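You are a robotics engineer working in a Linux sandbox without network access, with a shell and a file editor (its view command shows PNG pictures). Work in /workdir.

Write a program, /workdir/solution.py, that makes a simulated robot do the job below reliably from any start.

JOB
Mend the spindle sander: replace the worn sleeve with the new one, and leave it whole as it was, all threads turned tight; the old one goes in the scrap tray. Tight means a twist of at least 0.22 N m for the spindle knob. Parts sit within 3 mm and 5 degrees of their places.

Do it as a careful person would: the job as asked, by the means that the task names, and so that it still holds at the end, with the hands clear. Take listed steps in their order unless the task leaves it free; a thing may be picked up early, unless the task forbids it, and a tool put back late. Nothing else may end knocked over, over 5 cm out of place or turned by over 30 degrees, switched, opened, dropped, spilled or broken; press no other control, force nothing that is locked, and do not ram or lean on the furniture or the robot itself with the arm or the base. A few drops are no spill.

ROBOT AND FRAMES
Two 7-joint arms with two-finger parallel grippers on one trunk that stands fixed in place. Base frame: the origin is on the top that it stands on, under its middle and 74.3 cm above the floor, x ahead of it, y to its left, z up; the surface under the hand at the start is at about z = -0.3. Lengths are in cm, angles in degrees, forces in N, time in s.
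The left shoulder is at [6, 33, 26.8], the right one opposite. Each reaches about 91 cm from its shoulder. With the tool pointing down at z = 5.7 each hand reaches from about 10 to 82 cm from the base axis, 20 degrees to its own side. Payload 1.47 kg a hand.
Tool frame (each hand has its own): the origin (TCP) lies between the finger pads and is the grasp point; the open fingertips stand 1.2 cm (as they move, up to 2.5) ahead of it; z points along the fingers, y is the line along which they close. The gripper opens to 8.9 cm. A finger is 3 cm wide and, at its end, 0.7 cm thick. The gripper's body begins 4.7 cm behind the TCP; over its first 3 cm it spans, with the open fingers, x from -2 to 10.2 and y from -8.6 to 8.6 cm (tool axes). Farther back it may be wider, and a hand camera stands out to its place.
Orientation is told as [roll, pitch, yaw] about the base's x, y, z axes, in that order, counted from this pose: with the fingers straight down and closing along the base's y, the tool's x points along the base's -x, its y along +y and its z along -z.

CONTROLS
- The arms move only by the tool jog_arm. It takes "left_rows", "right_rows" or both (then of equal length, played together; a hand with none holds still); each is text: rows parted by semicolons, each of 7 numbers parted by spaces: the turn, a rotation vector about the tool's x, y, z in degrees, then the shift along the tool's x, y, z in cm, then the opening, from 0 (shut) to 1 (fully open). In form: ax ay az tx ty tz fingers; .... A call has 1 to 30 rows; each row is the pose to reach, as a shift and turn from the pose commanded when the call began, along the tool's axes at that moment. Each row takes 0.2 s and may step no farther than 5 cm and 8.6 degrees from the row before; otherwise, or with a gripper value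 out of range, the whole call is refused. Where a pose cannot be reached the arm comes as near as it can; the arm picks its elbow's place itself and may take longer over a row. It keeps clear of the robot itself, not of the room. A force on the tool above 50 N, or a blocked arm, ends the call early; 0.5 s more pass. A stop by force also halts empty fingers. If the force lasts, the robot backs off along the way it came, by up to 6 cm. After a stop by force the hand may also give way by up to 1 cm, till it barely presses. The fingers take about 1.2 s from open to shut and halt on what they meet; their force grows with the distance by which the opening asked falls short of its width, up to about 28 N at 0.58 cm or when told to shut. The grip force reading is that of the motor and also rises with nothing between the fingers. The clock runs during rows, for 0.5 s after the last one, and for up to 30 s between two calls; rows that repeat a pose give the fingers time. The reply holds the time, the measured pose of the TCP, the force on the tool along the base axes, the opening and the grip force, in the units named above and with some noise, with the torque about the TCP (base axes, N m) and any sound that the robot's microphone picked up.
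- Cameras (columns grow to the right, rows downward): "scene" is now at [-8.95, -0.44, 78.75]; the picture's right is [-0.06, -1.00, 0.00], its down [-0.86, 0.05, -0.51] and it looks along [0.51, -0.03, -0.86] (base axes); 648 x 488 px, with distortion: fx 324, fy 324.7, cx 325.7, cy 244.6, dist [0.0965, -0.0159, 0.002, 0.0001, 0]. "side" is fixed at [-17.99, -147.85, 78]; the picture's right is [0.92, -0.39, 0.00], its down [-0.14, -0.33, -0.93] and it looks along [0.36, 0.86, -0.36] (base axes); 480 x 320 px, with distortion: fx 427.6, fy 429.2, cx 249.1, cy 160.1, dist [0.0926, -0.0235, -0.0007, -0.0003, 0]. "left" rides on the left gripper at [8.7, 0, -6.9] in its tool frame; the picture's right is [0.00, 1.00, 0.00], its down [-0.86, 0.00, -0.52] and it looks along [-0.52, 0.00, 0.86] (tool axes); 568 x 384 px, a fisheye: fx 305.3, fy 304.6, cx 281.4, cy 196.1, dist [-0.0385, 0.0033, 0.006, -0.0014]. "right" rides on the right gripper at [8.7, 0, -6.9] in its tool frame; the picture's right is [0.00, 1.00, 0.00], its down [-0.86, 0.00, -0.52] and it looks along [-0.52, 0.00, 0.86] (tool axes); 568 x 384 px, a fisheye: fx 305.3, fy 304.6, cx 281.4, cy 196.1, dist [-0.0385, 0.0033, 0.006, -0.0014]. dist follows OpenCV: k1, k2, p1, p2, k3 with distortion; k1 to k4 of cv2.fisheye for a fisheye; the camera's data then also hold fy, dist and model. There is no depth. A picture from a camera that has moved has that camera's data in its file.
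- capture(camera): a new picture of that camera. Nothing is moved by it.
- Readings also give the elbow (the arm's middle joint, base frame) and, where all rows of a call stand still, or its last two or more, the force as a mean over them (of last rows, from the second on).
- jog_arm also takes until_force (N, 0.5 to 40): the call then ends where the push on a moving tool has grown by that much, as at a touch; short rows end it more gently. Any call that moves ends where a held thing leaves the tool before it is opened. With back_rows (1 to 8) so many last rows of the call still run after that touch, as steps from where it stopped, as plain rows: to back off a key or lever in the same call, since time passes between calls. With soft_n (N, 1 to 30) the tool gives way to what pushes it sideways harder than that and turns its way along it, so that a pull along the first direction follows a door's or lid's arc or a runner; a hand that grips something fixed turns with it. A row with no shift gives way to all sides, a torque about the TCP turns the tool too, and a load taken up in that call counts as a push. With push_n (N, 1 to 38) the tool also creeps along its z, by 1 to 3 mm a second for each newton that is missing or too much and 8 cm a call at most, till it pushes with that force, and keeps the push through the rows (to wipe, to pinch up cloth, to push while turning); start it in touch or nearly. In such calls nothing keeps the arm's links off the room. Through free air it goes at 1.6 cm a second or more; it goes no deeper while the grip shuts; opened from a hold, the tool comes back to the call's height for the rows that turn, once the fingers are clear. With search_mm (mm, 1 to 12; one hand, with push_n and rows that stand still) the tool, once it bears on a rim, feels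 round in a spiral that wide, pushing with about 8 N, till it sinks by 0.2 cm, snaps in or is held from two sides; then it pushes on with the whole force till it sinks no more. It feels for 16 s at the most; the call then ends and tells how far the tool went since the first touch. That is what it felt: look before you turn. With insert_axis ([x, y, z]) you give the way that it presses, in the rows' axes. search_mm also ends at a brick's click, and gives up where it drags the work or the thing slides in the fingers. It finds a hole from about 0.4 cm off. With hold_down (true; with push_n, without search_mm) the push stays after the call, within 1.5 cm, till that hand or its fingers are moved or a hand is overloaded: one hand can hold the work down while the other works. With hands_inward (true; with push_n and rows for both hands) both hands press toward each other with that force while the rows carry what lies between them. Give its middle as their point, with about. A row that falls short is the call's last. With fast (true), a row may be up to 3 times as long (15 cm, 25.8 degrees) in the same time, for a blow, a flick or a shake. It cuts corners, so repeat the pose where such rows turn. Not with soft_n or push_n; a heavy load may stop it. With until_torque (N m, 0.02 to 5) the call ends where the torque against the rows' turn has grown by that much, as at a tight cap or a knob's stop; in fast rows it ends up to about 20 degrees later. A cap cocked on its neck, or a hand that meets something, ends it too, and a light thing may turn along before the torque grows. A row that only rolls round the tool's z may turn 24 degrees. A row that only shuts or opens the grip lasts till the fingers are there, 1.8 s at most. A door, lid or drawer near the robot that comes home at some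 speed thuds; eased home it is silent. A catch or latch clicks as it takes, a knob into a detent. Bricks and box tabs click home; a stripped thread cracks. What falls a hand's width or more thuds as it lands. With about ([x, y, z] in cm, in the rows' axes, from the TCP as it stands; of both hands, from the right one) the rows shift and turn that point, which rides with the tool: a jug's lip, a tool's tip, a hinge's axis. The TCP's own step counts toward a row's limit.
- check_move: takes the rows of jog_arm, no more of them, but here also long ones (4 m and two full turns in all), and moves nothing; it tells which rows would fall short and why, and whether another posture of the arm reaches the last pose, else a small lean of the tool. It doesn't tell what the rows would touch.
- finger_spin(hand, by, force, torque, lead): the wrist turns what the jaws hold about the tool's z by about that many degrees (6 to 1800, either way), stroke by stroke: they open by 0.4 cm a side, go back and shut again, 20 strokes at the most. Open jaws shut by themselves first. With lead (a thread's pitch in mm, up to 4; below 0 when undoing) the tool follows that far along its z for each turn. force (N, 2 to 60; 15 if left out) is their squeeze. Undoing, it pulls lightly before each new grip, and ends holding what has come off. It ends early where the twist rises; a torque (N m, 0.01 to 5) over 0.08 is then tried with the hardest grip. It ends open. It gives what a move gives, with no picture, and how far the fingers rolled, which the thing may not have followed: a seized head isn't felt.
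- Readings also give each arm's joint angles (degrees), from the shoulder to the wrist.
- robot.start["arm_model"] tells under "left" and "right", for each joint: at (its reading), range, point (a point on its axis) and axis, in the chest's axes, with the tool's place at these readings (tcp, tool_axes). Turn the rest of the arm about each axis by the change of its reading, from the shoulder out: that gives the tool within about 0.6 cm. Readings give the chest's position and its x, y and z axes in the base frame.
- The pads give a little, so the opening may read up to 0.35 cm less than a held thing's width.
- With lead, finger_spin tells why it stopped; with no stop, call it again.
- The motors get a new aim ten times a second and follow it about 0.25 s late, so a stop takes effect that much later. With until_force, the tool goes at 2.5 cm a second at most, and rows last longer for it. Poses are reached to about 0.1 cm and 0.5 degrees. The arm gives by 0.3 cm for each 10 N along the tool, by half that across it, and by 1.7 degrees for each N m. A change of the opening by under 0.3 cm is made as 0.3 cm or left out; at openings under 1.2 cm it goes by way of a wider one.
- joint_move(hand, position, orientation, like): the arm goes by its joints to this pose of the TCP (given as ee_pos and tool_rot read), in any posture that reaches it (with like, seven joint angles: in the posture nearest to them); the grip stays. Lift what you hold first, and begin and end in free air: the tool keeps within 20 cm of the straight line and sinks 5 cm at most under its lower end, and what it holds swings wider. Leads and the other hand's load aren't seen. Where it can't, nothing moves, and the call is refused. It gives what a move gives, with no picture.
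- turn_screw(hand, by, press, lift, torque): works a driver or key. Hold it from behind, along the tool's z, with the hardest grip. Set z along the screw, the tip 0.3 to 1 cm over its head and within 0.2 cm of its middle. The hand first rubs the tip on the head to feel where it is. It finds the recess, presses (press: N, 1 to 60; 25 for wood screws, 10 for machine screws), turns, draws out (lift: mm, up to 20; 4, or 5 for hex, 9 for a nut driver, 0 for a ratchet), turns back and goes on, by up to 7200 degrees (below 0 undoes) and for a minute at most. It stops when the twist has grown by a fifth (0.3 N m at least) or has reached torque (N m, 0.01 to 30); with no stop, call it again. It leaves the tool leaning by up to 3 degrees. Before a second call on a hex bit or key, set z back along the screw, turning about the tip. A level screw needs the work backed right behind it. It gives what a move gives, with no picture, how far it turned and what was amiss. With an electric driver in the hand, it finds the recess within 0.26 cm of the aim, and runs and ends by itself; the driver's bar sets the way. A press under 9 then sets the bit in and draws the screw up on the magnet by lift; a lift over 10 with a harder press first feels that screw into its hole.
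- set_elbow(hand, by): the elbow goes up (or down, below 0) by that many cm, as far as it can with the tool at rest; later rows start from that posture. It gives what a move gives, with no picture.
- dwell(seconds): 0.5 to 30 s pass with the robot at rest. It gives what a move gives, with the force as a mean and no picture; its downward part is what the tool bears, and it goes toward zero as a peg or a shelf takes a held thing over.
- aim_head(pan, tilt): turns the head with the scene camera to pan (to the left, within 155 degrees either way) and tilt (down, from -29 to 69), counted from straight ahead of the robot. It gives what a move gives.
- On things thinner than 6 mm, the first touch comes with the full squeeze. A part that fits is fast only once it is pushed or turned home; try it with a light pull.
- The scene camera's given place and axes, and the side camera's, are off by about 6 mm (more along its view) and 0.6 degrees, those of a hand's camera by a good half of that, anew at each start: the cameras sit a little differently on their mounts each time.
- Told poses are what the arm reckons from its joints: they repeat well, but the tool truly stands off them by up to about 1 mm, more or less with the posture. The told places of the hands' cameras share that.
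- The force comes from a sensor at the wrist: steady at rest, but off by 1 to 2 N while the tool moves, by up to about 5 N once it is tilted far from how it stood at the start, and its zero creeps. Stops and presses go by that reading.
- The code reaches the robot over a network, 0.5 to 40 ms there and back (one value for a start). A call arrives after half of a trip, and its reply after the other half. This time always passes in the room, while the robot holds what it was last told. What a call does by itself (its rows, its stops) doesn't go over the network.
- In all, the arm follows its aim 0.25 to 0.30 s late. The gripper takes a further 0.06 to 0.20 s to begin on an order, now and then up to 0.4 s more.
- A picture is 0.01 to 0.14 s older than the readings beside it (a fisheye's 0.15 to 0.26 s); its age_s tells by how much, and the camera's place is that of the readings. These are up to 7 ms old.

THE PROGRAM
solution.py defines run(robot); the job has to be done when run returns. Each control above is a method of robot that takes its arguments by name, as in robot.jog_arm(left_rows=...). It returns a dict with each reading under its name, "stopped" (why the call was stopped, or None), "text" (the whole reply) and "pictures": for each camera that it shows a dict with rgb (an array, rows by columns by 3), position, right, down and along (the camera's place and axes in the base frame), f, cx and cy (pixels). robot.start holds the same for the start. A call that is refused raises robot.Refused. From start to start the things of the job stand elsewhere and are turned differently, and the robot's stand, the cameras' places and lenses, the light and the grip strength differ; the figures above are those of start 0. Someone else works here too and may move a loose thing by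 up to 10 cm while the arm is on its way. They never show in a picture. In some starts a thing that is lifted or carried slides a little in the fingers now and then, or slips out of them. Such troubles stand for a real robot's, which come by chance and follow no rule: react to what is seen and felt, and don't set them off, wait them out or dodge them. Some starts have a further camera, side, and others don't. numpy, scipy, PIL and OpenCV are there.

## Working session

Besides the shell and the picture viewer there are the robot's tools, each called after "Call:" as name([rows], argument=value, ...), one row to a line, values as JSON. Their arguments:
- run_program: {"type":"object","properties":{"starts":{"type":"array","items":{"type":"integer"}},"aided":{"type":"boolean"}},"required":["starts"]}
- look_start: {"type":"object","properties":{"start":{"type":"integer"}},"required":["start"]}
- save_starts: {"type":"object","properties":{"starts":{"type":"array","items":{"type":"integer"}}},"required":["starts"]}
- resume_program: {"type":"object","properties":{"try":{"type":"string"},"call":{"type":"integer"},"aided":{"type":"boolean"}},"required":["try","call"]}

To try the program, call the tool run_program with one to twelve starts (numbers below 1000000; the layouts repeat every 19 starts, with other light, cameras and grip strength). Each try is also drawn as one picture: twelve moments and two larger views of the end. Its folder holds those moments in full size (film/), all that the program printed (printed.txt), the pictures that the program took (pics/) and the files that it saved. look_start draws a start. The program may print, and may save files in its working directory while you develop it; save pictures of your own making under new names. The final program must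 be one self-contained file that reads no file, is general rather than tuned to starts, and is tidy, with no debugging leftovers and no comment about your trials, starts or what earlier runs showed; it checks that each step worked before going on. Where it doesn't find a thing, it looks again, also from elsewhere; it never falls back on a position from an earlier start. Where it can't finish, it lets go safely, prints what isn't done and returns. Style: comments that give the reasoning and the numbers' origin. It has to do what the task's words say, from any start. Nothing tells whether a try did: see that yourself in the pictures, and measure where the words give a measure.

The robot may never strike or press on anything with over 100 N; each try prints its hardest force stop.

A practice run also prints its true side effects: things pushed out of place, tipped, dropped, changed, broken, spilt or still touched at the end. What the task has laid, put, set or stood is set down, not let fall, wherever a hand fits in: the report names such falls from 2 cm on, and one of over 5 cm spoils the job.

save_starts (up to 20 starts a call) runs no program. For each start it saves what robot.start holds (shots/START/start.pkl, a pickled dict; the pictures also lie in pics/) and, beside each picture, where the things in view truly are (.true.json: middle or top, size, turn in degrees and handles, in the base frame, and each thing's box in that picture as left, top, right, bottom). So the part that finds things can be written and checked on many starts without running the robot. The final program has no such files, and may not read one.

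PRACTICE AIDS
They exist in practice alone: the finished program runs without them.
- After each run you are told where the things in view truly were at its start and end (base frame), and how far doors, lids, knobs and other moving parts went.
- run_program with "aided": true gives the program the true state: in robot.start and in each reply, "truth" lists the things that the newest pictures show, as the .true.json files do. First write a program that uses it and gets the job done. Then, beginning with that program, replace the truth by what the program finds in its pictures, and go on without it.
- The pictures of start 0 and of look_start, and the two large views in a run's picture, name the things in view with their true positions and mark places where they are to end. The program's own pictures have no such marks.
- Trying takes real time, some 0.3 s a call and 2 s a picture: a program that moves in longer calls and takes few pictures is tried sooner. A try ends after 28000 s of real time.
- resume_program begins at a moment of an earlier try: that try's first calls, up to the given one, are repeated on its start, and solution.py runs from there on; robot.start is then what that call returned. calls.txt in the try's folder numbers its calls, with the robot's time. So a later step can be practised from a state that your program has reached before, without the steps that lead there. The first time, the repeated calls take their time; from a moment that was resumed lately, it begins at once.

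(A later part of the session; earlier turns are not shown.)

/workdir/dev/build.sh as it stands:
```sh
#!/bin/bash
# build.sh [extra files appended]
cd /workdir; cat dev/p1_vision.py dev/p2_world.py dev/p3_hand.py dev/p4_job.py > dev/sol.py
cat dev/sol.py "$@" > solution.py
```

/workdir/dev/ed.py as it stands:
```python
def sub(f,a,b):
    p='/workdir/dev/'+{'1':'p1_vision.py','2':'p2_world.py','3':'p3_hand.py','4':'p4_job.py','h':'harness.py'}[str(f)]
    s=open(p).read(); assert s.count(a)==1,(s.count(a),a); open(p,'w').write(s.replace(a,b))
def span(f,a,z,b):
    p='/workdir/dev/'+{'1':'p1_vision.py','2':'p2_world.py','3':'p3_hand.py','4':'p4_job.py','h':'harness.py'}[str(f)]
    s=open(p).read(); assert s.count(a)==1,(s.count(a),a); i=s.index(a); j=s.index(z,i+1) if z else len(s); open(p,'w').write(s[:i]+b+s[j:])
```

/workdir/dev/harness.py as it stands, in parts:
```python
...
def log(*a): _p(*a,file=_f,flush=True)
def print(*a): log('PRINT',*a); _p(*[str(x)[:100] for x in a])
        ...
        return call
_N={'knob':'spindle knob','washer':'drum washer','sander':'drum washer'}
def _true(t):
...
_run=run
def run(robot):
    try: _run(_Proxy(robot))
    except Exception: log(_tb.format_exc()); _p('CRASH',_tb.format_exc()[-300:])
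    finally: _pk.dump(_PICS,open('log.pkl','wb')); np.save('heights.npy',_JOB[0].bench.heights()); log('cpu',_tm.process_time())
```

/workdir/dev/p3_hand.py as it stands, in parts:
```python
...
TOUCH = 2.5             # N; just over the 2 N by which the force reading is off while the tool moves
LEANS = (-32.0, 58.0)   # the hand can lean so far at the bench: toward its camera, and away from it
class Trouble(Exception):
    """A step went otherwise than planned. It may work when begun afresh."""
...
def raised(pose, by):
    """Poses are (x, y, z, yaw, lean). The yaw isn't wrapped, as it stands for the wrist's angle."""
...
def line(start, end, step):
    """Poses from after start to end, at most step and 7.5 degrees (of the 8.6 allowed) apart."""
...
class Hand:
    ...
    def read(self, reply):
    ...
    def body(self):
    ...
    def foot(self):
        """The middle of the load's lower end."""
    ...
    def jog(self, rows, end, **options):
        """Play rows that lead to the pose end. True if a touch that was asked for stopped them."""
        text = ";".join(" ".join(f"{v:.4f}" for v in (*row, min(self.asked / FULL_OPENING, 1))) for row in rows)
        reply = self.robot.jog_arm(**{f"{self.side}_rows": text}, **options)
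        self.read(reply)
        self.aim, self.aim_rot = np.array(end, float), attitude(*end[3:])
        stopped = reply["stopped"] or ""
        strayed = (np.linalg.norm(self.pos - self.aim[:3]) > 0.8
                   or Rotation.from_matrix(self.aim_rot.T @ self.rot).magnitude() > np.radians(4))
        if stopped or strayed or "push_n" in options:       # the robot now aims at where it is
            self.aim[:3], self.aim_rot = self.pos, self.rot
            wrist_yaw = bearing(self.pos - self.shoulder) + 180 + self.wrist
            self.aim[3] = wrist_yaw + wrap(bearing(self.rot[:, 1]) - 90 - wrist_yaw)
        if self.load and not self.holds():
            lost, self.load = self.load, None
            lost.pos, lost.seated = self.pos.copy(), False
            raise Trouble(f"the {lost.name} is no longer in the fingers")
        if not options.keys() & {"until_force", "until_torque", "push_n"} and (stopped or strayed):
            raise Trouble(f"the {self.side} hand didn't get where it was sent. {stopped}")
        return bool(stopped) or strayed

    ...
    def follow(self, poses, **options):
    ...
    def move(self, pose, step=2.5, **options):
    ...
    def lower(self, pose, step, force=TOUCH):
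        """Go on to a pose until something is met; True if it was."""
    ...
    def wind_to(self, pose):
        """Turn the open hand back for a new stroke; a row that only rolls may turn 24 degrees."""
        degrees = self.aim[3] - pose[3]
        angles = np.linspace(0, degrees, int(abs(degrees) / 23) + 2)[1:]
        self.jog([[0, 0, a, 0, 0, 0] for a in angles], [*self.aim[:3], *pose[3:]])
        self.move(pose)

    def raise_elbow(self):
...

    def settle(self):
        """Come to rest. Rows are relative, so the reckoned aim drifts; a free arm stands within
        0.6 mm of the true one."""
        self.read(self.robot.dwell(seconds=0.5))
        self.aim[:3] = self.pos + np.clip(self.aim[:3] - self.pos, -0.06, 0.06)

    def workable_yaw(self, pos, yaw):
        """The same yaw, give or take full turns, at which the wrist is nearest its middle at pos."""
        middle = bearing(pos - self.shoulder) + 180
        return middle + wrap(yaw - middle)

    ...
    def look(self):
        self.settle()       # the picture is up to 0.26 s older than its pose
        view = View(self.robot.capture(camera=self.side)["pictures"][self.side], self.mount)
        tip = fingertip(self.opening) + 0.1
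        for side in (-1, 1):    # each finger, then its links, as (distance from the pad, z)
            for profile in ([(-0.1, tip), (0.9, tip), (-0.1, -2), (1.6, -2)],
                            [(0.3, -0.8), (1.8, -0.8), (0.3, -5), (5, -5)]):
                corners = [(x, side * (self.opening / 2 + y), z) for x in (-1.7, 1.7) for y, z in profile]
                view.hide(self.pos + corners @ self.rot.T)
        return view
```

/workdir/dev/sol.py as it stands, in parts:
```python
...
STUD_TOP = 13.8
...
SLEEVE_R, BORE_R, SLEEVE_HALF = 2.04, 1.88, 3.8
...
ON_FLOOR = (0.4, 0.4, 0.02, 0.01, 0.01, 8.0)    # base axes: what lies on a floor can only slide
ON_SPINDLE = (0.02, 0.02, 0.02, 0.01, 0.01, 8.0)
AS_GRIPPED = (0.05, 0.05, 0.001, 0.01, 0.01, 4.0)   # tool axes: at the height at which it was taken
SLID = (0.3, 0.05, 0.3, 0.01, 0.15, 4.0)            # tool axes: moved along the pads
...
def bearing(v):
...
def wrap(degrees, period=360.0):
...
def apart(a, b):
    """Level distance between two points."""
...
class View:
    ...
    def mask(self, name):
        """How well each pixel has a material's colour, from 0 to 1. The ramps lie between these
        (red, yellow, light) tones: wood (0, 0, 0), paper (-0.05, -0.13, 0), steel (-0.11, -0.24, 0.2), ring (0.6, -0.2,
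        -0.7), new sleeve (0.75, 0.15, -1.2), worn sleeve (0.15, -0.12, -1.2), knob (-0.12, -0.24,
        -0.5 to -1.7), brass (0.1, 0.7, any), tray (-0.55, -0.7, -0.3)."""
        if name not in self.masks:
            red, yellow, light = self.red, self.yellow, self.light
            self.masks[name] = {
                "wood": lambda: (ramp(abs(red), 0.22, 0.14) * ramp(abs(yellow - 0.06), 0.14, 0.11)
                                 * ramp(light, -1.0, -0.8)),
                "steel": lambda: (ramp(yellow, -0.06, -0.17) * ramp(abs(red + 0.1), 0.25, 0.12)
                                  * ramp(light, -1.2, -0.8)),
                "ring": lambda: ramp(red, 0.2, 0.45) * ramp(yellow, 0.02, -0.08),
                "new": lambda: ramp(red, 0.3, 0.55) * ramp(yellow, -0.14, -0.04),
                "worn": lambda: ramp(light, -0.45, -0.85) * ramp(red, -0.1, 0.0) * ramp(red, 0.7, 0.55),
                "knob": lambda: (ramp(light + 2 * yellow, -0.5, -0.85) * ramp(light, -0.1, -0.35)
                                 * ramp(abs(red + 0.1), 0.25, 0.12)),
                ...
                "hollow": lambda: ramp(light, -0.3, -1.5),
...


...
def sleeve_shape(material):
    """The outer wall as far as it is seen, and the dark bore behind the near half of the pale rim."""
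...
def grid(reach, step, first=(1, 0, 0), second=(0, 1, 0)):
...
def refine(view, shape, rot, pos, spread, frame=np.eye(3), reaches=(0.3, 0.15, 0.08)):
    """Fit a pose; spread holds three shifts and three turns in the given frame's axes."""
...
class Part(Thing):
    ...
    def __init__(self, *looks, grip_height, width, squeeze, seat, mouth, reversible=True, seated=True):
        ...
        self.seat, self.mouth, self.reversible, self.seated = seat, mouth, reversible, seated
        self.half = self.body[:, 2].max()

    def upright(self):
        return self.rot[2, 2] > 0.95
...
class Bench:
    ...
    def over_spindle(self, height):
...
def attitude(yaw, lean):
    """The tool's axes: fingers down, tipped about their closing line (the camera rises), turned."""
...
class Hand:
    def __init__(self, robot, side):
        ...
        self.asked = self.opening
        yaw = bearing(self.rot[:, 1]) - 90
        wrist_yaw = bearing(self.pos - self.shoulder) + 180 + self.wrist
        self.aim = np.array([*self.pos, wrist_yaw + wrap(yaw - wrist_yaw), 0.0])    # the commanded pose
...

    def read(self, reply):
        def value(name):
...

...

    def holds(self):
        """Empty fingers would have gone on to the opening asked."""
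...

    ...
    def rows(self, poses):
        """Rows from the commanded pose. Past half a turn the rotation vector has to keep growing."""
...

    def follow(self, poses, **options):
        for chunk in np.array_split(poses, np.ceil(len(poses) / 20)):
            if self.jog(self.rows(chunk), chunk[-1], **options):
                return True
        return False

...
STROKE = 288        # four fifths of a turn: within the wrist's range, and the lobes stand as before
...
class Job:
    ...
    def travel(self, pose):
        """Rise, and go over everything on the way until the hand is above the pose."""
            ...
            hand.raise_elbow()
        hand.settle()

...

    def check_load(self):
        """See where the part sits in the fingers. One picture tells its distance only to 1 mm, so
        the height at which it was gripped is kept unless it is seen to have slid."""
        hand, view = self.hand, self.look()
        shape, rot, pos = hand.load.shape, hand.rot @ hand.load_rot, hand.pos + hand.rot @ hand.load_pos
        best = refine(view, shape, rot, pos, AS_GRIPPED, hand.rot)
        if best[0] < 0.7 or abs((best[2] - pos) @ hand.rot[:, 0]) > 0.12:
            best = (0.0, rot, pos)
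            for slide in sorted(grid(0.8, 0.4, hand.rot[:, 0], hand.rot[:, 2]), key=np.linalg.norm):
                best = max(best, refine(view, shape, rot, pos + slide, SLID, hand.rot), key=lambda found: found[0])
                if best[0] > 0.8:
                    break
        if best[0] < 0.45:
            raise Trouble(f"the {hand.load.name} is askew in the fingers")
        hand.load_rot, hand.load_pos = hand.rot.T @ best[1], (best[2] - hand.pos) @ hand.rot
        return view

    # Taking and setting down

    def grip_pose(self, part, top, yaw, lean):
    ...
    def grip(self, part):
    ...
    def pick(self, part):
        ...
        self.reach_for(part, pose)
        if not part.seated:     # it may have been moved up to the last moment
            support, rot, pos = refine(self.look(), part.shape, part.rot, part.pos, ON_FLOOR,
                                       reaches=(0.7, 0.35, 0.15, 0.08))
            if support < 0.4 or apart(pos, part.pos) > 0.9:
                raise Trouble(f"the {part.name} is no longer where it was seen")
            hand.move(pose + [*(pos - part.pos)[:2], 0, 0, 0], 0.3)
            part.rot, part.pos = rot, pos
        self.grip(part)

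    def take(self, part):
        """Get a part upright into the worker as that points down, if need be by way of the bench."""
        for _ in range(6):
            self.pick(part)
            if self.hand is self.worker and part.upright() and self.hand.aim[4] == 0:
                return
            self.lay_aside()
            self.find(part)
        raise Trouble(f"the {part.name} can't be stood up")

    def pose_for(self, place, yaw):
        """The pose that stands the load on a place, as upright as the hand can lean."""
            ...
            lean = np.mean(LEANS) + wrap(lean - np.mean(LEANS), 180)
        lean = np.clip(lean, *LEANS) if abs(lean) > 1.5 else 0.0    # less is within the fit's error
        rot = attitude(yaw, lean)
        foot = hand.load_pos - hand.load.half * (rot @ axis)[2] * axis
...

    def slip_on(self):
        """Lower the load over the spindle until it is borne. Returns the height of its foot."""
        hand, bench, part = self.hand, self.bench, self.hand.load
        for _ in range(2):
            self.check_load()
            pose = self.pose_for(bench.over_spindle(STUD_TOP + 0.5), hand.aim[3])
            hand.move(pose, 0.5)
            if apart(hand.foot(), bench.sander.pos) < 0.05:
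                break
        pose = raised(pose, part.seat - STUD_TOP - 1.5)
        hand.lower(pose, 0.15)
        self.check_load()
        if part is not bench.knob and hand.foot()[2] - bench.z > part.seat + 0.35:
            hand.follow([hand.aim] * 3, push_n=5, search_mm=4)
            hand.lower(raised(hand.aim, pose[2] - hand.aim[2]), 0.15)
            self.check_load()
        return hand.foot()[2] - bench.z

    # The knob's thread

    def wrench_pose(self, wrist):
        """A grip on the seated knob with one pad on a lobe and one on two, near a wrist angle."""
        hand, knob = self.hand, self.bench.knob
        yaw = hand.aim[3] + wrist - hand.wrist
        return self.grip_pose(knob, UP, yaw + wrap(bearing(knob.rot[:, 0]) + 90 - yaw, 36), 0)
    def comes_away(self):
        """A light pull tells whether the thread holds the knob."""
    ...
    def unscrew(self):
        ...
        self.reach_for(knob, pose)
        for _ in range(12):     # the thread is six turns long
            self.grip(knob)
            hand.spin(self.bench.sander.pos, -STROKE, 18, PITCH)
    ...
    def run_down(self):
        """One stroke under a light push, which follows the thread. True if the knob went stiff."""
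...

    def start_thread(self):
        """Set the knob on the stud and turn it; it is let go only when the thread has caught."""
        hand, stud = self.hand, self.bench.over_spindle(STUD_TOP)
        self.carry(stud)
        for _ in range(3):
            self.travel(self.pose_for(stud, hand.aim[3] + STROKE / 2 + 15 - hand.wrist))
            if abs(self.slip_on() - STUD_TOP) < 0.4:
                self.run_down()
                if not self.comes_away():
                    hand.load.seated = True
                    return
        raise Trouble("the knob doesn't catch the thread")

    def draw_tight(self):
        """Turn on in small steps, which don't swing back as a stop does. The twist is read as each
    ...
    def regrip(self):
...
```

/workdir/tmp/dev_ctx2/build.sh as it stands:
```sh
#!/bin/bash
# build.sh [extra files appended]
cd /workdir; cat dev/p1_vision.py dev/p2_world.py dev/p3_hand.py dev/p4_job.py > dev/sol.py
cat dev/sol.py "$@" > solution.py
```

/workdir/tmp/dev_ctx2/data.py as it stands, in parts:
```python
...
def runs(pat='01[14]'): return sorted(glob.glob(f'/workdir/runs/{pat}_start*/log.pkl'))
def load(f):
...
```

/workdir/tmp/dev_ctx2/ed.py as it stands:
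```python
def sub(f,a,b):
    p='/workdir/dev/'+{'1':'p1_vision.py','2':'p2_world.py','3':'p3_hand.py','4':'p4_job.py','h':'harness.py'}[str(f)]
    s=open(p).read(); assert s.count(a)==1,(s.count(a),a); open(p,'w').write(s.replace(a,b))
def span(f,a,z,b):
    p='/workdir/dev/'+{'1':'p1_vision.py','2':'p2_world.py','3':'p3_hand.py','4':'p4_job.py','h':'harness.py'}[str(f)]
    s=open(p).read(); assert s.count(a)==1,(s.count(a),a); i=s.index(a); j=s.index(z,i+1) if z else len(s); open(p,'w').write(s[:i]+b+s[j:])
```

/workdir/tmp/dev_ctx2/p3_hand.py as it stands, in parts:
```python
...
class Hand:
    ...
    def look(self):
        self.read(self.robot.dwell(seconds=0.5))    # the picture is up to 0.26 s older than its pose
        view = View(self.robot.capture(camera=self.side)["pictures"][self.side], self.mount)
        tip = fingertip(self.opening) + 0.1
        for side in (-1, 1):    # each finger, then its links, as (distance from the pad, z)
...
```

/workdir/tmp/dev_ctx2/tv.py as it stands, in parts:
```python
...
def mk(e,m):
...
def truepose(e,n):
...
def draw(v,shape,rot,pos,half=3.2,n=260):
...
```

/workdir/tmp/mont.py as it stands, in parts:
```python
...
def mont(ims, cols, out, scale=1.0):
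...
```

```bash
cd /workdir && f(){ sed -E "s/ t=\S+//; s/ g=\S+//; s/'//g" | cut -c5-190; }; grep ' jog ' runs/021_start8/log.txt | tail -16 | f; echo; grep ' jog ' runs/021_start2/log.txt | tail -3 | f; echo; grep -h 'search_mm' runs/021_start[78]/log.txt | sed -E "s/.* p=/p=/; s/ g=\S+//; s/'//g" | cut -c1-260
```

```text
303 jog l  p=[23.12, 9.17, 15.42] r=[-0.2, 0.1, -108.1] f=[-0.3, 0.3, 0.0] mz=0.0 o=5.04 q3,7=35,107  
304 jog l  p=[23.42, 9.25, 15.45] r=[-0.2, 0.1, -108.4] f=[-0.3, 0.0, 0.0] mz=0.01 o=5.04 q3,7=35,106  
305 jog l  p=[23.09, 9.35, 15.48] r=[-0.6, 0.1, -108.2] f=[-8.8, 2.5, 3.6] mz=-0.02 o=3.69 q3,7=35,106  
306 jog l {push_n: 3, until_torque: 0.15} p=[22.79, 9.45, 15.36] r=[0.0, 0.2, 1.2] f=[-15.6, -3.5, 2.4] mz=0.01 o=3.69 q3,7=-12,-118  
307 jog l  p=[22.78, 9.45, 15.36] r=[0.0, 0.2, 1.3] f=[-0.2, 0.0, -0.1] mz=0.0 o=5.04 q3,7=-12,-118  
308 jog l  p=[23.26, 9.5, 15.35] r=[-0.2, 0.1, -106.4] f=[-0.3, -0.1, 0.2] mz=0.01 o=5.04 q3,7=37,106  
309 jog l  p=[23.3, 9.41, 15.36] r=[-0.3, 0.1, -106.7] f=[-0.3, 0.1, 0.1] mz=0.01 o=5.04 q3,7=37,106  
310 jog l  p=[22.86, 9.54, 15.4] r=[-0.9, 0.2, -107.0] f=[-12.9, 4.3, 6.1] mz=0.01 o=3.69 q3,7=36,106  
311 jog l {push_n: 3, until_torque: 0.15} p=[22.72, 9.14, 15.29] r=[0.3, 0.5, 2.8] f=[-21.4, -3.5, 3.3] mz=0.05 o=3.69 q3,7=-10,-118  
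312 jog l  p=[22.72, 9.14, 15.28] r=[0.3, 0.5, 2.8] f=[-0.3, 0.0, 0.3] mz=0.0 o=5.04 q3,7=-10,-118  
313 jog l  p=[23.46, 9.23, 15.37] r=[-0.2, 0.1, -104.5] f=[-0.2, 0.2, 0.1] mz=0.01 o=5.04 q3,7=39,107  
314 jog l  p=[23.8, 9.37, 15.28] r=[-0.2, 0.0, -104.7] f=[-0.6, -0.1, 0.5] mz=0.01 o=5.04 q3,7=39,107  
315 jog l  p=[23.14, 9.5, 15.44] r=[-1.1, 0.4, -105.2] f=[-21.5, 5.7, 10.1] mz=-0.04 o=3.72 q3,7=38,107  
316 jog l {push_n: 3, until_torque: 0.15} p=[22.69, 9.39, 15.3] r=[0.3, 1.0, 4.1] f=[-29.6, -7.1, 4.4] mz=-0.02 o=3.69 q3,7=-9,-118  
317 jog l  p=[22.69, 9.39, 15.3] r=[0.3, 1.0, 4.1] f=[0.0, 0.0, 0.1] mz=0.0 o=5.04 q3,7=-9,-118  
318 jog l  p=[23.6, 9.53, 15.41] r=[0.0, 0.0, -103.1] f=[-1.1, 0.0, -0.5] mz=0.0 o=5.08 q3,7=40,107  

139 jog l  p=[32.73, 1.11, 17.72] r=[-0.3, -0.3, -69.0] f=[0.2, -0.6, -0.3] mz=0.01 o=3.65 q3,7=38,156  
143 jog l  p=[32.3, 2.45, 16.88] r=[-0.3, -0.3, -69.0] f=[0.3, -0.3, -0.1] mz=0.03 o=3.65 q3,7=37,154  
146 jog l {until_force: 2.5} p=[32.26, 2.41, 15.56] r=[-0.2, -0.3, -69.0] f=[0.2, -0.2, 0.4] mz=0.03 o=3.65 q3,7=38,154 stopped in row 12 (left hand): the force on the tool changed by as

p=[32.05, 0.14, 16.18] r=[0.1, 0.0, -71.8] f=[0.2, 0.1, 0.6] mz=0.01 o=3.68 q3,7=36,156 stopped in row 3 (left hand): it sank and bears again, or is held from two sides; the commanded pose is now th [the left tool went since the first touch: [-0.06, -0.01, -0.
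p=[32.13, -0.1, 16.28] r=[0.3, -0.3, -69.5] f=[0.0, 0.2, 0.3] mz=0.0 o=3.68 q3,7=34,159 stopped in row 3 (left hand): it sank and bears again, or is held from two sides; the commanded pose is now th [the left tool went since the first touch: [-0.03, -0.23, -0.
p=[32.17, -0.16, 16.26] r=[0.1, 0.2, -69.7] f=[-0.5, 0.7, 0.6] mz=0.0 o=3.68 q3,7=33,160 stopped in row 3 (left hand): it sank and bears again, or is held from two sides; the commanded pose is now th [the left tool went since the first touch: [0.04, -0.01, 0.0
p=[22.94, 9.48, 15.81] r=[0.0, -0.5, -54.3] f=[-0.2, 0.0, 0.7] mz=0.04 o=3.69 q3,7=44,152 stopped in row 3 (left hand): it sank and bears again, or is held from two sides; the commanded pose is now th [the left tool went since the first touch: [0.0, 0.0, 0.0]]
p=[22.85, 9.19, 15.88] r=[-0.4, -0.5, -52.8] f=[-0.1, -0.4, 0.3] mz=0.0 o=3.69 q3,7=22,169 stopped in row 3 (left hand): it sank and bears again, or is held from two sides; the commanded pose is now th [the left tool went since the first touch: [0.0, 0.0, 0.0]
p=[22.72, 9.29, 15.92] r=[0.2, -0.6, -60.4] f=[10.4, -8.0, 0.1] mz=-0.01 o=3.72 q3,7=30,157  [the left tool went since the first touch: [-0.14, 0.09, 0.07]]
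```

```bash
cd /workdir && tail -42 runs/021_start2/log.txt | head -22 | sed -E "s/ t=\S+//; s/ g=\S+//; s/'//g" | cut -c1-175; cat > tmp/k1.py <<'E'
import sys; sys.path.insert(0,'dev')
from tv import *
L=load('runs/021_start2/log.pkl'); ims=[]
for e in L[-4:]:
    v=mk(e,e['mount']); rot,pos=truepose(e,'spindle knob'); print(e['T']['spindle knob'])
    ims.append(draw(v,knob_shape,rot,pos,half=4,n=300))
mont(ims,4,'tmp/m.png',1)
E
python3 tmp/k1.py | tail -1
```

```text
    129 jog l  p=[32.72, 1.43, 17.28] r=[0.0, 0.3, -67.4] f=[0.4, -0.6, -0.3] mz=0.01 o=3.67 q3,7=33,158  
    131 pic#13 left
    132 jog l {until_force: 2.5} p=[32.72, 1.41, 16.78] r=[0.0, 0.3, -67.4] f=[-0.2, -0.3, 0.8] mz=0.01 o=3.67 q3,7=33,159 stopped in row 6 (left hand): the force on the tool 
    133 jog l {push_n: 3, until_torque: 0.15} p=[32.58, 1.1, 16.11] r=[0.5, 0.0, -10.1] f=[-0.3, 0.6, 2.9] mz=0.03 o=3.67 q3,7=18,-141  
  run_down False foot=13.14
    134 jog l {until_force: 5} p=[32.55, 1.08, 16.59] r=[-0.1, 0.4, -10.1] f=[0.2, -0.2, -0.2] mz=0.0 o=3.67 q3,7=18,-142  
    136 pic#14 left
    137 jog l  p=[32.62, 1.13, 17.7] r=[0.0, 0.4, 85.3] f=[-0.1, -0.4, -0.4] mz=0.01 o=3.65 q3,7=23,-48  
    138 jog l  p=[32.68, 1.1, 17.7] r=[0.1, -0.5, -164.3] f=[0.5, -0.6, 0.1] mz=0.0 o=3.65 q3,7=31,61  
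    139 jog l  p=[32.73, 1.11, 17.72] r=[-0.3, -0.3, -69.0] f=[0.2, -0.6, -0.3] mz=0.01 o=3.65 q3,7=38,156  
    142 pic#15 left
  check_load knob sup=([0.54, 0.54, 0.47], 26) in=[-1.03, 0.11, 1.42] tilt=0.5 foot=[0.32, -0.99, 15.08] err=[0.31, -1.12, -0.78] truetilt=9
    143 jog l  p=[32.3, 2.45, 16.88] r=[-0.3, -0.3, -69.0] f=[0.3, -0.3, -0.1] mz=0.03 o=3.65 q3,7=37,154  
    145 pic#16 left
    146 jog l {until_force: 2.5} p=[32.26, 2.41, 15.56] r=[-0.2, -0.3, -69.0] f=[0.2, -0.2, 0.4] mz=0.03 o=3.65 q3,7=38,154 stopped in row 12 (left hand): the force on the too
Traceback (most recent call last):
  File "solution.py", line 1373, in run
    try: _run(_Proxy(robot))
         ~~~~^^^^^^^^^^^^^^^
  File "solution.py", line 1388, in _run
    st=job.run_down(); z2=h.foot()[2]-b.z; away=job.comes_away(); job.look()
  File "solution.py", line 1345, in w
{'name': 'spindle knob', 'centre': [32.4, 2.7, 16.2], 'size': [3.7, 3.8, 2.5], 'yaw': 56.0, 'tilt': 9, 'foot_top_z': [14.6, 17.9]}
```

View /workdir/tmp/m.png

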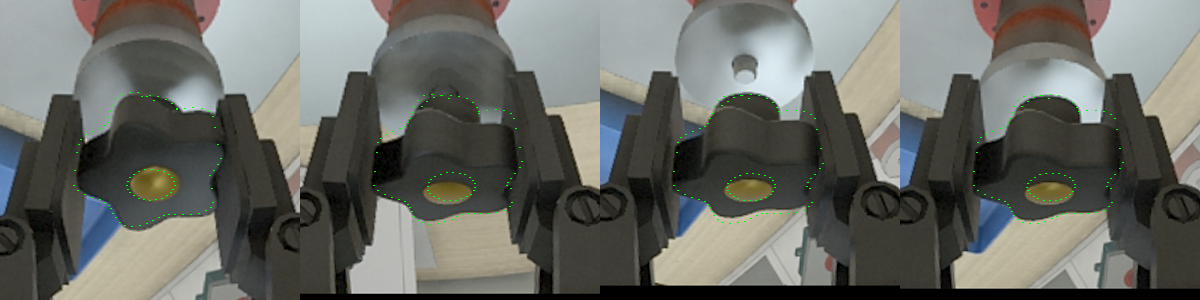

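```bash
cd /workdir && dev/build.sh && cat > tmp/k2.py <<'E'
import sys; sys.path.insert(0,'dev')
from tv import *
from multiprocessing import Pool
P={'knob':('spindle knob',knob_shape),'washer':('drum washer',washer_shape),'new sleeve':('new sleeve',sleeve_shape('new'))}
def one(f):
    L=load(f); out={}
    for n,(tn,sh) in P.items():
        s=''
        for i,e in enumerate(L):
            if e['cam']=='scene' or tn not in e['T']: continue
            rot,pos=truepose(e,tn)
            if e['load']==n or (e['load'] is None and np.linalg.norm(pos-e['p'])<3.6 and pos[2]<6):
                v=mk(e,e['mount'])
                a=refine(v,sh,rot,pos,(.3,.3,.3,.01,.15,4),e['R']); b=refine(v,sh,rot,pos,(.3,.3,.3,.01,8,4),e['R'])
                tl=np.degrees(np.arcsin(b[1][:,2]@e['R'][:,0]))
                if s.count('|')<6: s+=f" |{'H' if e['load'] else 'f'} {a[0]:.2f} {a[2][2]-pos[2]:+.2f} t{tl:+.0f}/{e['T'][tn]['tilt']}"
        out[n]=f.split('/')[3][2:]+s.replace('0.','.')
    return out
R=Pool(8).map(one,runs('016')[:1]+runs('019')+runs('021'))
for n in P:
    print(n)
    for r in R:
        if '|' in r[n]: print(r[n])
E
OMP_NUM_THREADS=1 python3 tmp/k2.py; nproc
```

```text
knob
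6_start0 |f .77 +.16 t+0/0 |H .79 +.16 t+1/1 |H .76 +.10 t+1/1 |H .75 +.10 t+0/0
9_start1 |f .70 +.19 t-0/0 |H .72 +.10 t-0/0 |H .65 +.10 t+0/0
9_start10 |f .78 +.12 t-0/0 |H .75 +.06 t+1/0 |H .63 +.11 t+2/0
9_start12 |f .76 +.09 t-0/0 |H .76 +.07 t+2/0 |H .74 +.01 t+2/0
9_start16 |f .77 +.06 t+0/0 |H .76 +.02 t+0/1 |H .65 +.04 t+0/0
9_start4 |f .85 +.23 t-0/0 |H .71 +.08 t+4/4 |H .66 +.08 t+4/4 |H .72 +.19 t+2/0
9_start5 |f .82 +.17 t-0/0 |H .72 +.13 t+0/0 |H .70 +.13 t+0/0 |H .66 -.13 t+2/0
1_start2 |H .82 +.15 t+0/0 |H .81 +.11 t+2/0 |H .75 +.08 t+2/0 |H .66 +.04 t+7/4 |H .63 +.14 t+7/4 |H .39 -.12 t-8/9
1_start7 |H .81 +.12 t-0/0 |H .79 +.02 t-0/0 |H .76 +.05 t-1/0 |H .81 +.07 t-0/0 |H .76 +.08 t-0/0 |H .71 +.07 t+6/4
1_start8 |H .74 +.20 t+1/1 |H .80 +.25 t+1/0 |H .72 +.29 t+1/0 |H .80 +.20 t+0/0 |H .78 +.23 t+1/0 |H .75 +.30 t+0/0
washer
6_start0 |f .96 +.14 t+0/0 |H .98 +.05 t+0/0 |H .91 +.11 t+1/0
9_start1 |f .87 +.15 t+0/0 |H .98 +.11 t+0/0 |H .97 +.07 t-0/1 |H .97 +.13 t+0/0
9_start10 |f .91 +.11 t-0/0 |f .92 +.11 t-0/0 |H .95 +.07 t-0/0 |H .98 +.07 t-0/0
9_start12 |f .97 +.07 t+0/0 |H .97 +.03 t-0/0 |H .94 +.05 t+0/0
9_start16 |f .91 +.05 t-0/0 |H .96 -.02 t+0/0 |H .97 +.06 t+0/0 |H .93 +.02 t+0/0
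9_start4 |f .94 +.24 t-0/0 |H .97 +.19 t+0/0 |H .94 +.18 t+0/0
9_start5 |f .86 +.14 t+0/0 |H .98 +.13 t-0/0 |H .98 +.14 t+0/0 |H .89 +.12 t-0/0
new sleeve
6_start0 |f .95 +.10 t+1/0 |H 1.00 +.00 t-1/0 |H .98 -.02 t-1/0 |H .88 +.35 t-1/2 |H .81 -.03 t+2/0
9_start1 |f .84 +.00 t-26/0 |f .95 +.08 t+1/0 |H .98 +.02 t-0/0 |H 1.00 -.00 t-0/0 |H .91 +.01 t+0/0
9_start10 |f .95 +.05 t+0/0 |H .98 -.01 t-0/0 |H .98 +.04 t-0/0 |H .60 -.08 t-4/4 |H .98 -.02 t+1/0
9_start12 |f .94 +.01 t-13/0 |f .96 +.03 t+1/0 |H 1.00 -.01 t+0/0 |H 1.00 -.02 t+0/0 |H .95 +.41 t-2/2 |H .98 -.04 t+1/0
9_start16 |f .90 -.02 t+1/0 |H 1.00 -.05 t-1/0 |H .98 -.00 t-1/0 |H .94 -.41 t+1/2 |H .91 -.13 t+0/0
9_start4 |f .94 +.15 t+1/0 |H 1.00 +.11 t-0/0 |H 1.00 +.12 t-1/0 |H .32 +.54 t-2/2 |H 1.00 +.13 t+0/0 |f .94 +.18 t+1/0
9_start5 |f .96 +.06 t+0/0 |H 1.00 +.01 t-0/0 |H 1.00 +.06 t-0/0 |H .98 +.06 t+0/0
2
```

```bash
cd /workdir/dev && python3 - <<'E'
from ed import *
span(1,'AS_GRIPPED =','\nUP =','''SLID = (0.3, 0.05, 0.3, 0.01, 1.0, 4.0)         # tool axes: what is held can move along the pads
''')
span(4,'    def check_load(','    # Taking and','''    def check_load(self):
        """See where the part sits in the fingers, as it may have slid."""
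        hand, part, view = self.hand, self.hand.load, self.look()
        rot, pos = hand.rot @ hand.load_rot, hand.pos + hand.rot @ hand.load_pos
        best = (0.0, rot, pos)
        for slide in sorted(grid(0.8, 0.4, hand.rot[:, 0], hand.rot[:, 2]), key=np.linalg.norm):
            best = max(best, refine(view, part.shape, rot, pos + slide, SLID, hand.rot), key=lambda found: found[0])
            if best[0] > 0.8 * part.clear_support:
                break
        if best[0] < 0.5:
            raise Trouble(f"the {part.name} is askew in the fingers")
        ray = (best[2] - view.eye) * part.range_factor
        # One picture tells the distance only to 1 %: within that, the part is as deep in the hand as before.
        as_before = (pos - view.eye) @ hand.rot[:, 2] / (ray @ hand.rot[:, 2])
        pos = view.eye + ray * (as_before if abs(as_before - 1) < 0.015 else 1)
        hand.load_rot, hand.load_pos = hand.rot.T @ best[1], (pos - hand.pos) @ hand.rot
        return view

''')
sub(4,'best[0] > 0.8 * part.clear_support','best[0] > 0.8')
span(4,'        if not part.seated:     # it may have been moved','    def take(self','''        if not part.seated:
            self.centre_on(part, pose)
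        self.grip(part)

    def centre_on(self, part, pose):
        """A last look from between the fingers: a loose part may be moved up to the last moment."""
        hand, view = self.hand, self.look()
        support, rot, pos = refine(view, part.shape, part.rot, part.pos, ON_FLOOR, reaches=(0.7, 0.35, 0.15, 0.08))
        if support < 0.4 or apart(pos, part.pos) > 0.9:
            raise Trouble(f"the {part.name} is no longer where it was seen")
        # On its floor the part's distance is known; that gauges the distance told by its size alone.
        by_size = refine(view, part.shape, rot, pos, SLID, hand.rot)[2]
        part.range_factor = np.clip(np.linalg.norm(pos - view.eye) / np.linalg.norm(by_size - view.eye), 0.97, 1.03)
        hand.move(pose + [*(pos - part.pos)[:2], 0, 0, 0], 0.3)
        part.rot, part.pos = rot, pos

''')
sub(2,'''        self.half = self.body[:, 2].max()
''','''        self.half = self.body[:, 2].max()
        self.range_factor = 1.0     # its true distance from a camera over the one that its size suggests
''')
sub(4,'''        lean = np.clip(lean, *LEANS) if abs(lean) > 1.5 else 0.0    # less is within the fit's error
''','''        # The fit tells the tilt of a long sleeve to 1 degree, that of a squat part to 2.5.
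        lean = np.clip(lean, *LEANS) if abs(lean) > (2 if hand.load.half == SLEEVE_HALF else 5) else 0.0
''')
span(4,'    def slip_on(','    # The knob','''    def slip_on(self):
        """Lower the load over the spindle until it is borne. Returns the height of its foot."""
        hand, bench, part = self.hand, self.bench, self.hand.load
        above = STUD_TOP + 0.5
        for _ in range(2):
            self.check_load()
            moved = apart(hand.foot(), bench.sander.pos)
            pose = self.pose_for(bench.over_spindle(above), hand.aim[3])
            if pose[4] and part is bench.knob:
                raise Trouble("the knob is askew in the fingers")
            hand.move(pose, 0.5)
            if moved < 0.2:
                break
        # A stop comes 0.3 s late, so the part creeps where it may meet the spindle's end.
        high, low, seat = (raised(pose, z - above) for z in (part.mouth + 0.3, part.mouth - 0.4, part.seat - 1))
        hand.follow(np.vstack([line(pose, high, 0.3), line(high, low, 0.06), line(low, seat, 0.17)]), until_force=TOUCH)
        if hand.foot()[2] - bench.z > part.mouth - 0.6:
            hand.follow([hand.aim] * 3, push_n=5, search_mm=4)
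            if part is not bench.knob:
                hand.lower(raised(hand.aim, seat[2] - hand.aim[2]), 0.15)
        self.check_load()
        return hand.foot()[2] - bench.z

''')
span(4,'    def start_thread(','    def draw_tight(','''    def start_thread(self):
        """Set the knob on the stud and turn it; it is let go only when the thread has caught."""
        hand, stud = self.hand, self.bench.over_spindle(STUD_TOP)
        self.travel(self.pose_for(stud, bearing(stud - hand.shoulder) + 180 + STROKE / 2))
        if abs(self.slip_on() - STUD_TOP) > 0.4:
            raise Trouble("the knob doesn't meet the stud")
        self.run_down()
        if self.comes_away():
            raise Trouble("the knob doesn't catch the thread")
        hand.load.seated = True

''')
sub(4,'''        for _ in range(12):
            self.regrip()''','''        for _ in range(14):
            self.regrip()''')
# hand
sub(3,'''        if stopped or strayed or "push_n" in options:       # the robot now aims at where it is
''','''        if "push_n" in options:
            self.aim[2] = self.pos[2]
        if stopped or strayed:      # the robot now aims at where it is
''')
span(3,'    def settle(','    def workable_yaw(','''    def trim_aim(self):
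        """Rows are relative, so the reckoned aim drifts. A free arm stands within 0.6 mm of the true one."""
        self.aim[:3] = self.pos + np.clip(self.aim[:3] - self.pos, -0.06, 0.06)

''')
sub(3,'''        self.settle()       # the picture is up to 0.26 s older than its pose
''','''        self.read(self.robot.dwell(seconds=0.5))    # the picture is up to 0.26 s older than its pose
        self.trim_aim()
''')
sub(4,'hand.settle()','hand.trim_aim()')
sub(3,'''[*self.aim[:3], *pose[3:]])
        self.move(pose)''','''[*self.aim[:3], *pose[3:]])
        self.trim_aim()
        self.move(pose)''')
E
grep -n "def jog" -A26 p3_hand.py; grep -h "commanded pose" -o -E -e "the commanded pose.*" ../runs/00*/printed.txt ../runs/*/calls.txt | sort | uniq -c | sort -rn | head; grep -rh "commanded pose now l" ../runs/0*/printed.txt | head -2 | cut -c1-500
```

```text
86:    def jog(self, rows, end, **options):
87-        """Play rows that lead to the pose end. True if a touch that was asked for stopped them."""
88-        text = ";".join(" ".join(f"{v:.4f}" for v in (*row, min(self.asked / FULL_OPENING, 1))) for row in rows)
89-        reply = self.robot.jog_arm(**{f"{self.side}_rows": text}, **options)
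90-        self.read(reply)
91-        self.aim, self.aim_rot = np.array(end, float), attitude(*end[3:])
92-        stopped = reply["stopped"] or ""
93-        strayed = (np.linalg.norm(self.pos - self.aim[:3]) > 0.8
94-                   or Rotation.from_matrix(self.aim_rot.T @ self.rot).magnitude() > np.radians(4))
95-        if "push_n" in options:
96-            self.aim[2] = self.pos[2]
97-        if stopped or strayed:      # the robot now aims at where it is
98-            self.aim[:3], self.aim_rot = self.pos, self.rot
99-            wrist_yaw = bearing(self.pos - self.shoulder) + 180 + self.wrist
100-            self.aim[3] = wrist_yaw + wrap(bearing(self.rot[:, 1]) - 90 - wrist_yaw)
101-        if self.load and not self.holds():
102-            lost, self.load = self.load, None
103-            lost.pos, lost.seated = self.pos.copy(), False
104-            raise Trouble(f"the {lost.name} is no longer in the fingers")
105-        if not options.keys() & {"until_force", "until_torque", "push_n"} and (stopped or strayed):
106-            raise Trouble(f"the {self.side} hand didn't get where it was sent. {stopped}")
107-        return bool(stopped) or strayed
108-
109-    def rows(self, poses):
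110-        """Rows from the commanded pose. Past half a turn the rotation vector has to keep growing."""
111-        rows = [np.zeros(6)]
112-        for pose in poses:
      4 the commanded pose now li
      1 the commanded pose now lies on the row's line, as far along as the tool got ["left joints allow a turn about the tool's z of: [130.0, -210.0]", "stopped in row 5 (left hand): the force on the tool changed by as much as was asked; the commanded pose now lies on the row's line, as far along as the tool got"]
      1 the commanded pose now l
      1 the commanded pose is now the measured one
touch shut     t=21.4 p=[33.95  0.51 17.74] rpy=[-0.2  0.  89.9] f=[ 0.2 -0.1  0.8] m=[-0.02 -0.01  0.02] o=0.0 gf=22.9 q7=-40.9 stop=stopped in row 5 (left hand): the force on the tool changed by as much as was asked; the commanded pose now lies on the row's line, as far along as the tool got ["left joints allow a turn about the tool's z of: [130.0, -210.0]", "stopped in row 5 (left hand): the force on the tool changed by as much as was asked; the commanded pose now lies on the row's line, as f
off 0.1 [34.08  0.5  15.91] [ 0.   0.2 45. ] [0.3 0.6 0.5] 0.02 4.64 stopped in row 6 (left hand): the force on the tool changed by as much as was asked; the commanded pose now ligrep: commanded pose: No such file or directory
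```

```bash
cd /workdir/dev && python3 - <<'E'
from ed import *
sub(4,'> part.mouth - 0.6:','> part.seat + 0.35:')
span(3,'        stopped = reply["stopped"] or ""','    def rows(self','''        stopped = reply["stopped"] or ""
        touched = stopped and "until_force" in options
        if touched or "push_n" in options:      # such moves are upright, and end at the height felt
            self.aim[2] = self.pos[2]
        strayed = (np.linalg.norm(self.pos - self.aim[:3]) > 0.8
                   or Rotation.from_matrix(self.aim_rot.T @ self.rot).magnitude() > np.radians(4))
        cut_short = strayed or (stopped and not touched)
        if cut_short:
            self.take_up_pose()
        if self.load and not self.holds():
            lost, self.load = self.load, None
            lost.pos, lost.seated = self.pos.copy(), False
            raise Trouble(f"the {lost.name} is no longer in the fingers")
        if cut_short and "push_n" not in options:
            raise Trouble(f"the {self.side} hand didn't get where it was sent. {stopped}")
        return bool(stopped)

''')
span(3,'''        yaw = bearing(self.rot[:, 1]) - 90
''','    def read(','''        self.aim = self.aim_rot = None          # the commanded pose, which rows count from
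        self.take_up_pose()

''')
sub(3,'''    def holds(self):''','''    def take_up_pose(self):
        """Go on from the measured pose, as the robot does after a stop."""
        wrist_yaw = bearing(self.pos - self.shoulder) + 180 + self.wrist
        yaw = wrist_yaw + wrap(bearing(self.rot[:, 1]) - 90 - wrist_yaw)
        lean = np.degrees(np.arcsin(self.rot[2, 0]))
        self.aim, self.aim_rot = np.array([*self.pos, yaw, lean if abs(lean) > 2 else 0]), self.rot

    def holds(self):''')
sub(3,'''by=30))
        self.aim[:3], self.aim_rot = self.pos, self.rot
''','''by=30))
        self.take_up_pose()
''')
sub(3,'''    def follow(self, poses, **options):
''','''    def follow(self, poses, **options):
        if not np.allclose(self.aim_rot, attitude(*self.aim[3:])):      # first straighten up after a stop
            poses = np.vstack([self.aim, poses])
''')
sub('h',"def run(robot):","_FAULT=[]\ndef run(robot):")
E
cd .. && dev/build.sh dev/harness.py && python3 -c "import solution"; grep -v '^    ' runs/019_start10/log.txt | awk '/no longer in the fingers/{p=1} p' | head -8 | cut -c1-170
```

```text
PRINT Trouble: the washer is no longer in the fingers
put_on washer
find washer
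  sight washer True match=([0.76, 0.23, 0.18], 6) pos=[42.57, 39.21, -0.46] tilt=0.0 err=[-0.03, 0.01, 0.04] truetilt=0
  locate washer seated=False sup=([], 0) z=0.01 yaw=-0
pick washer
  choose left [42.6, 39.2, 1.4, 194.9, 0.0]
  grip washer sup=([0.92], 1) in=[-0.03, -0.03, 1.84]
```

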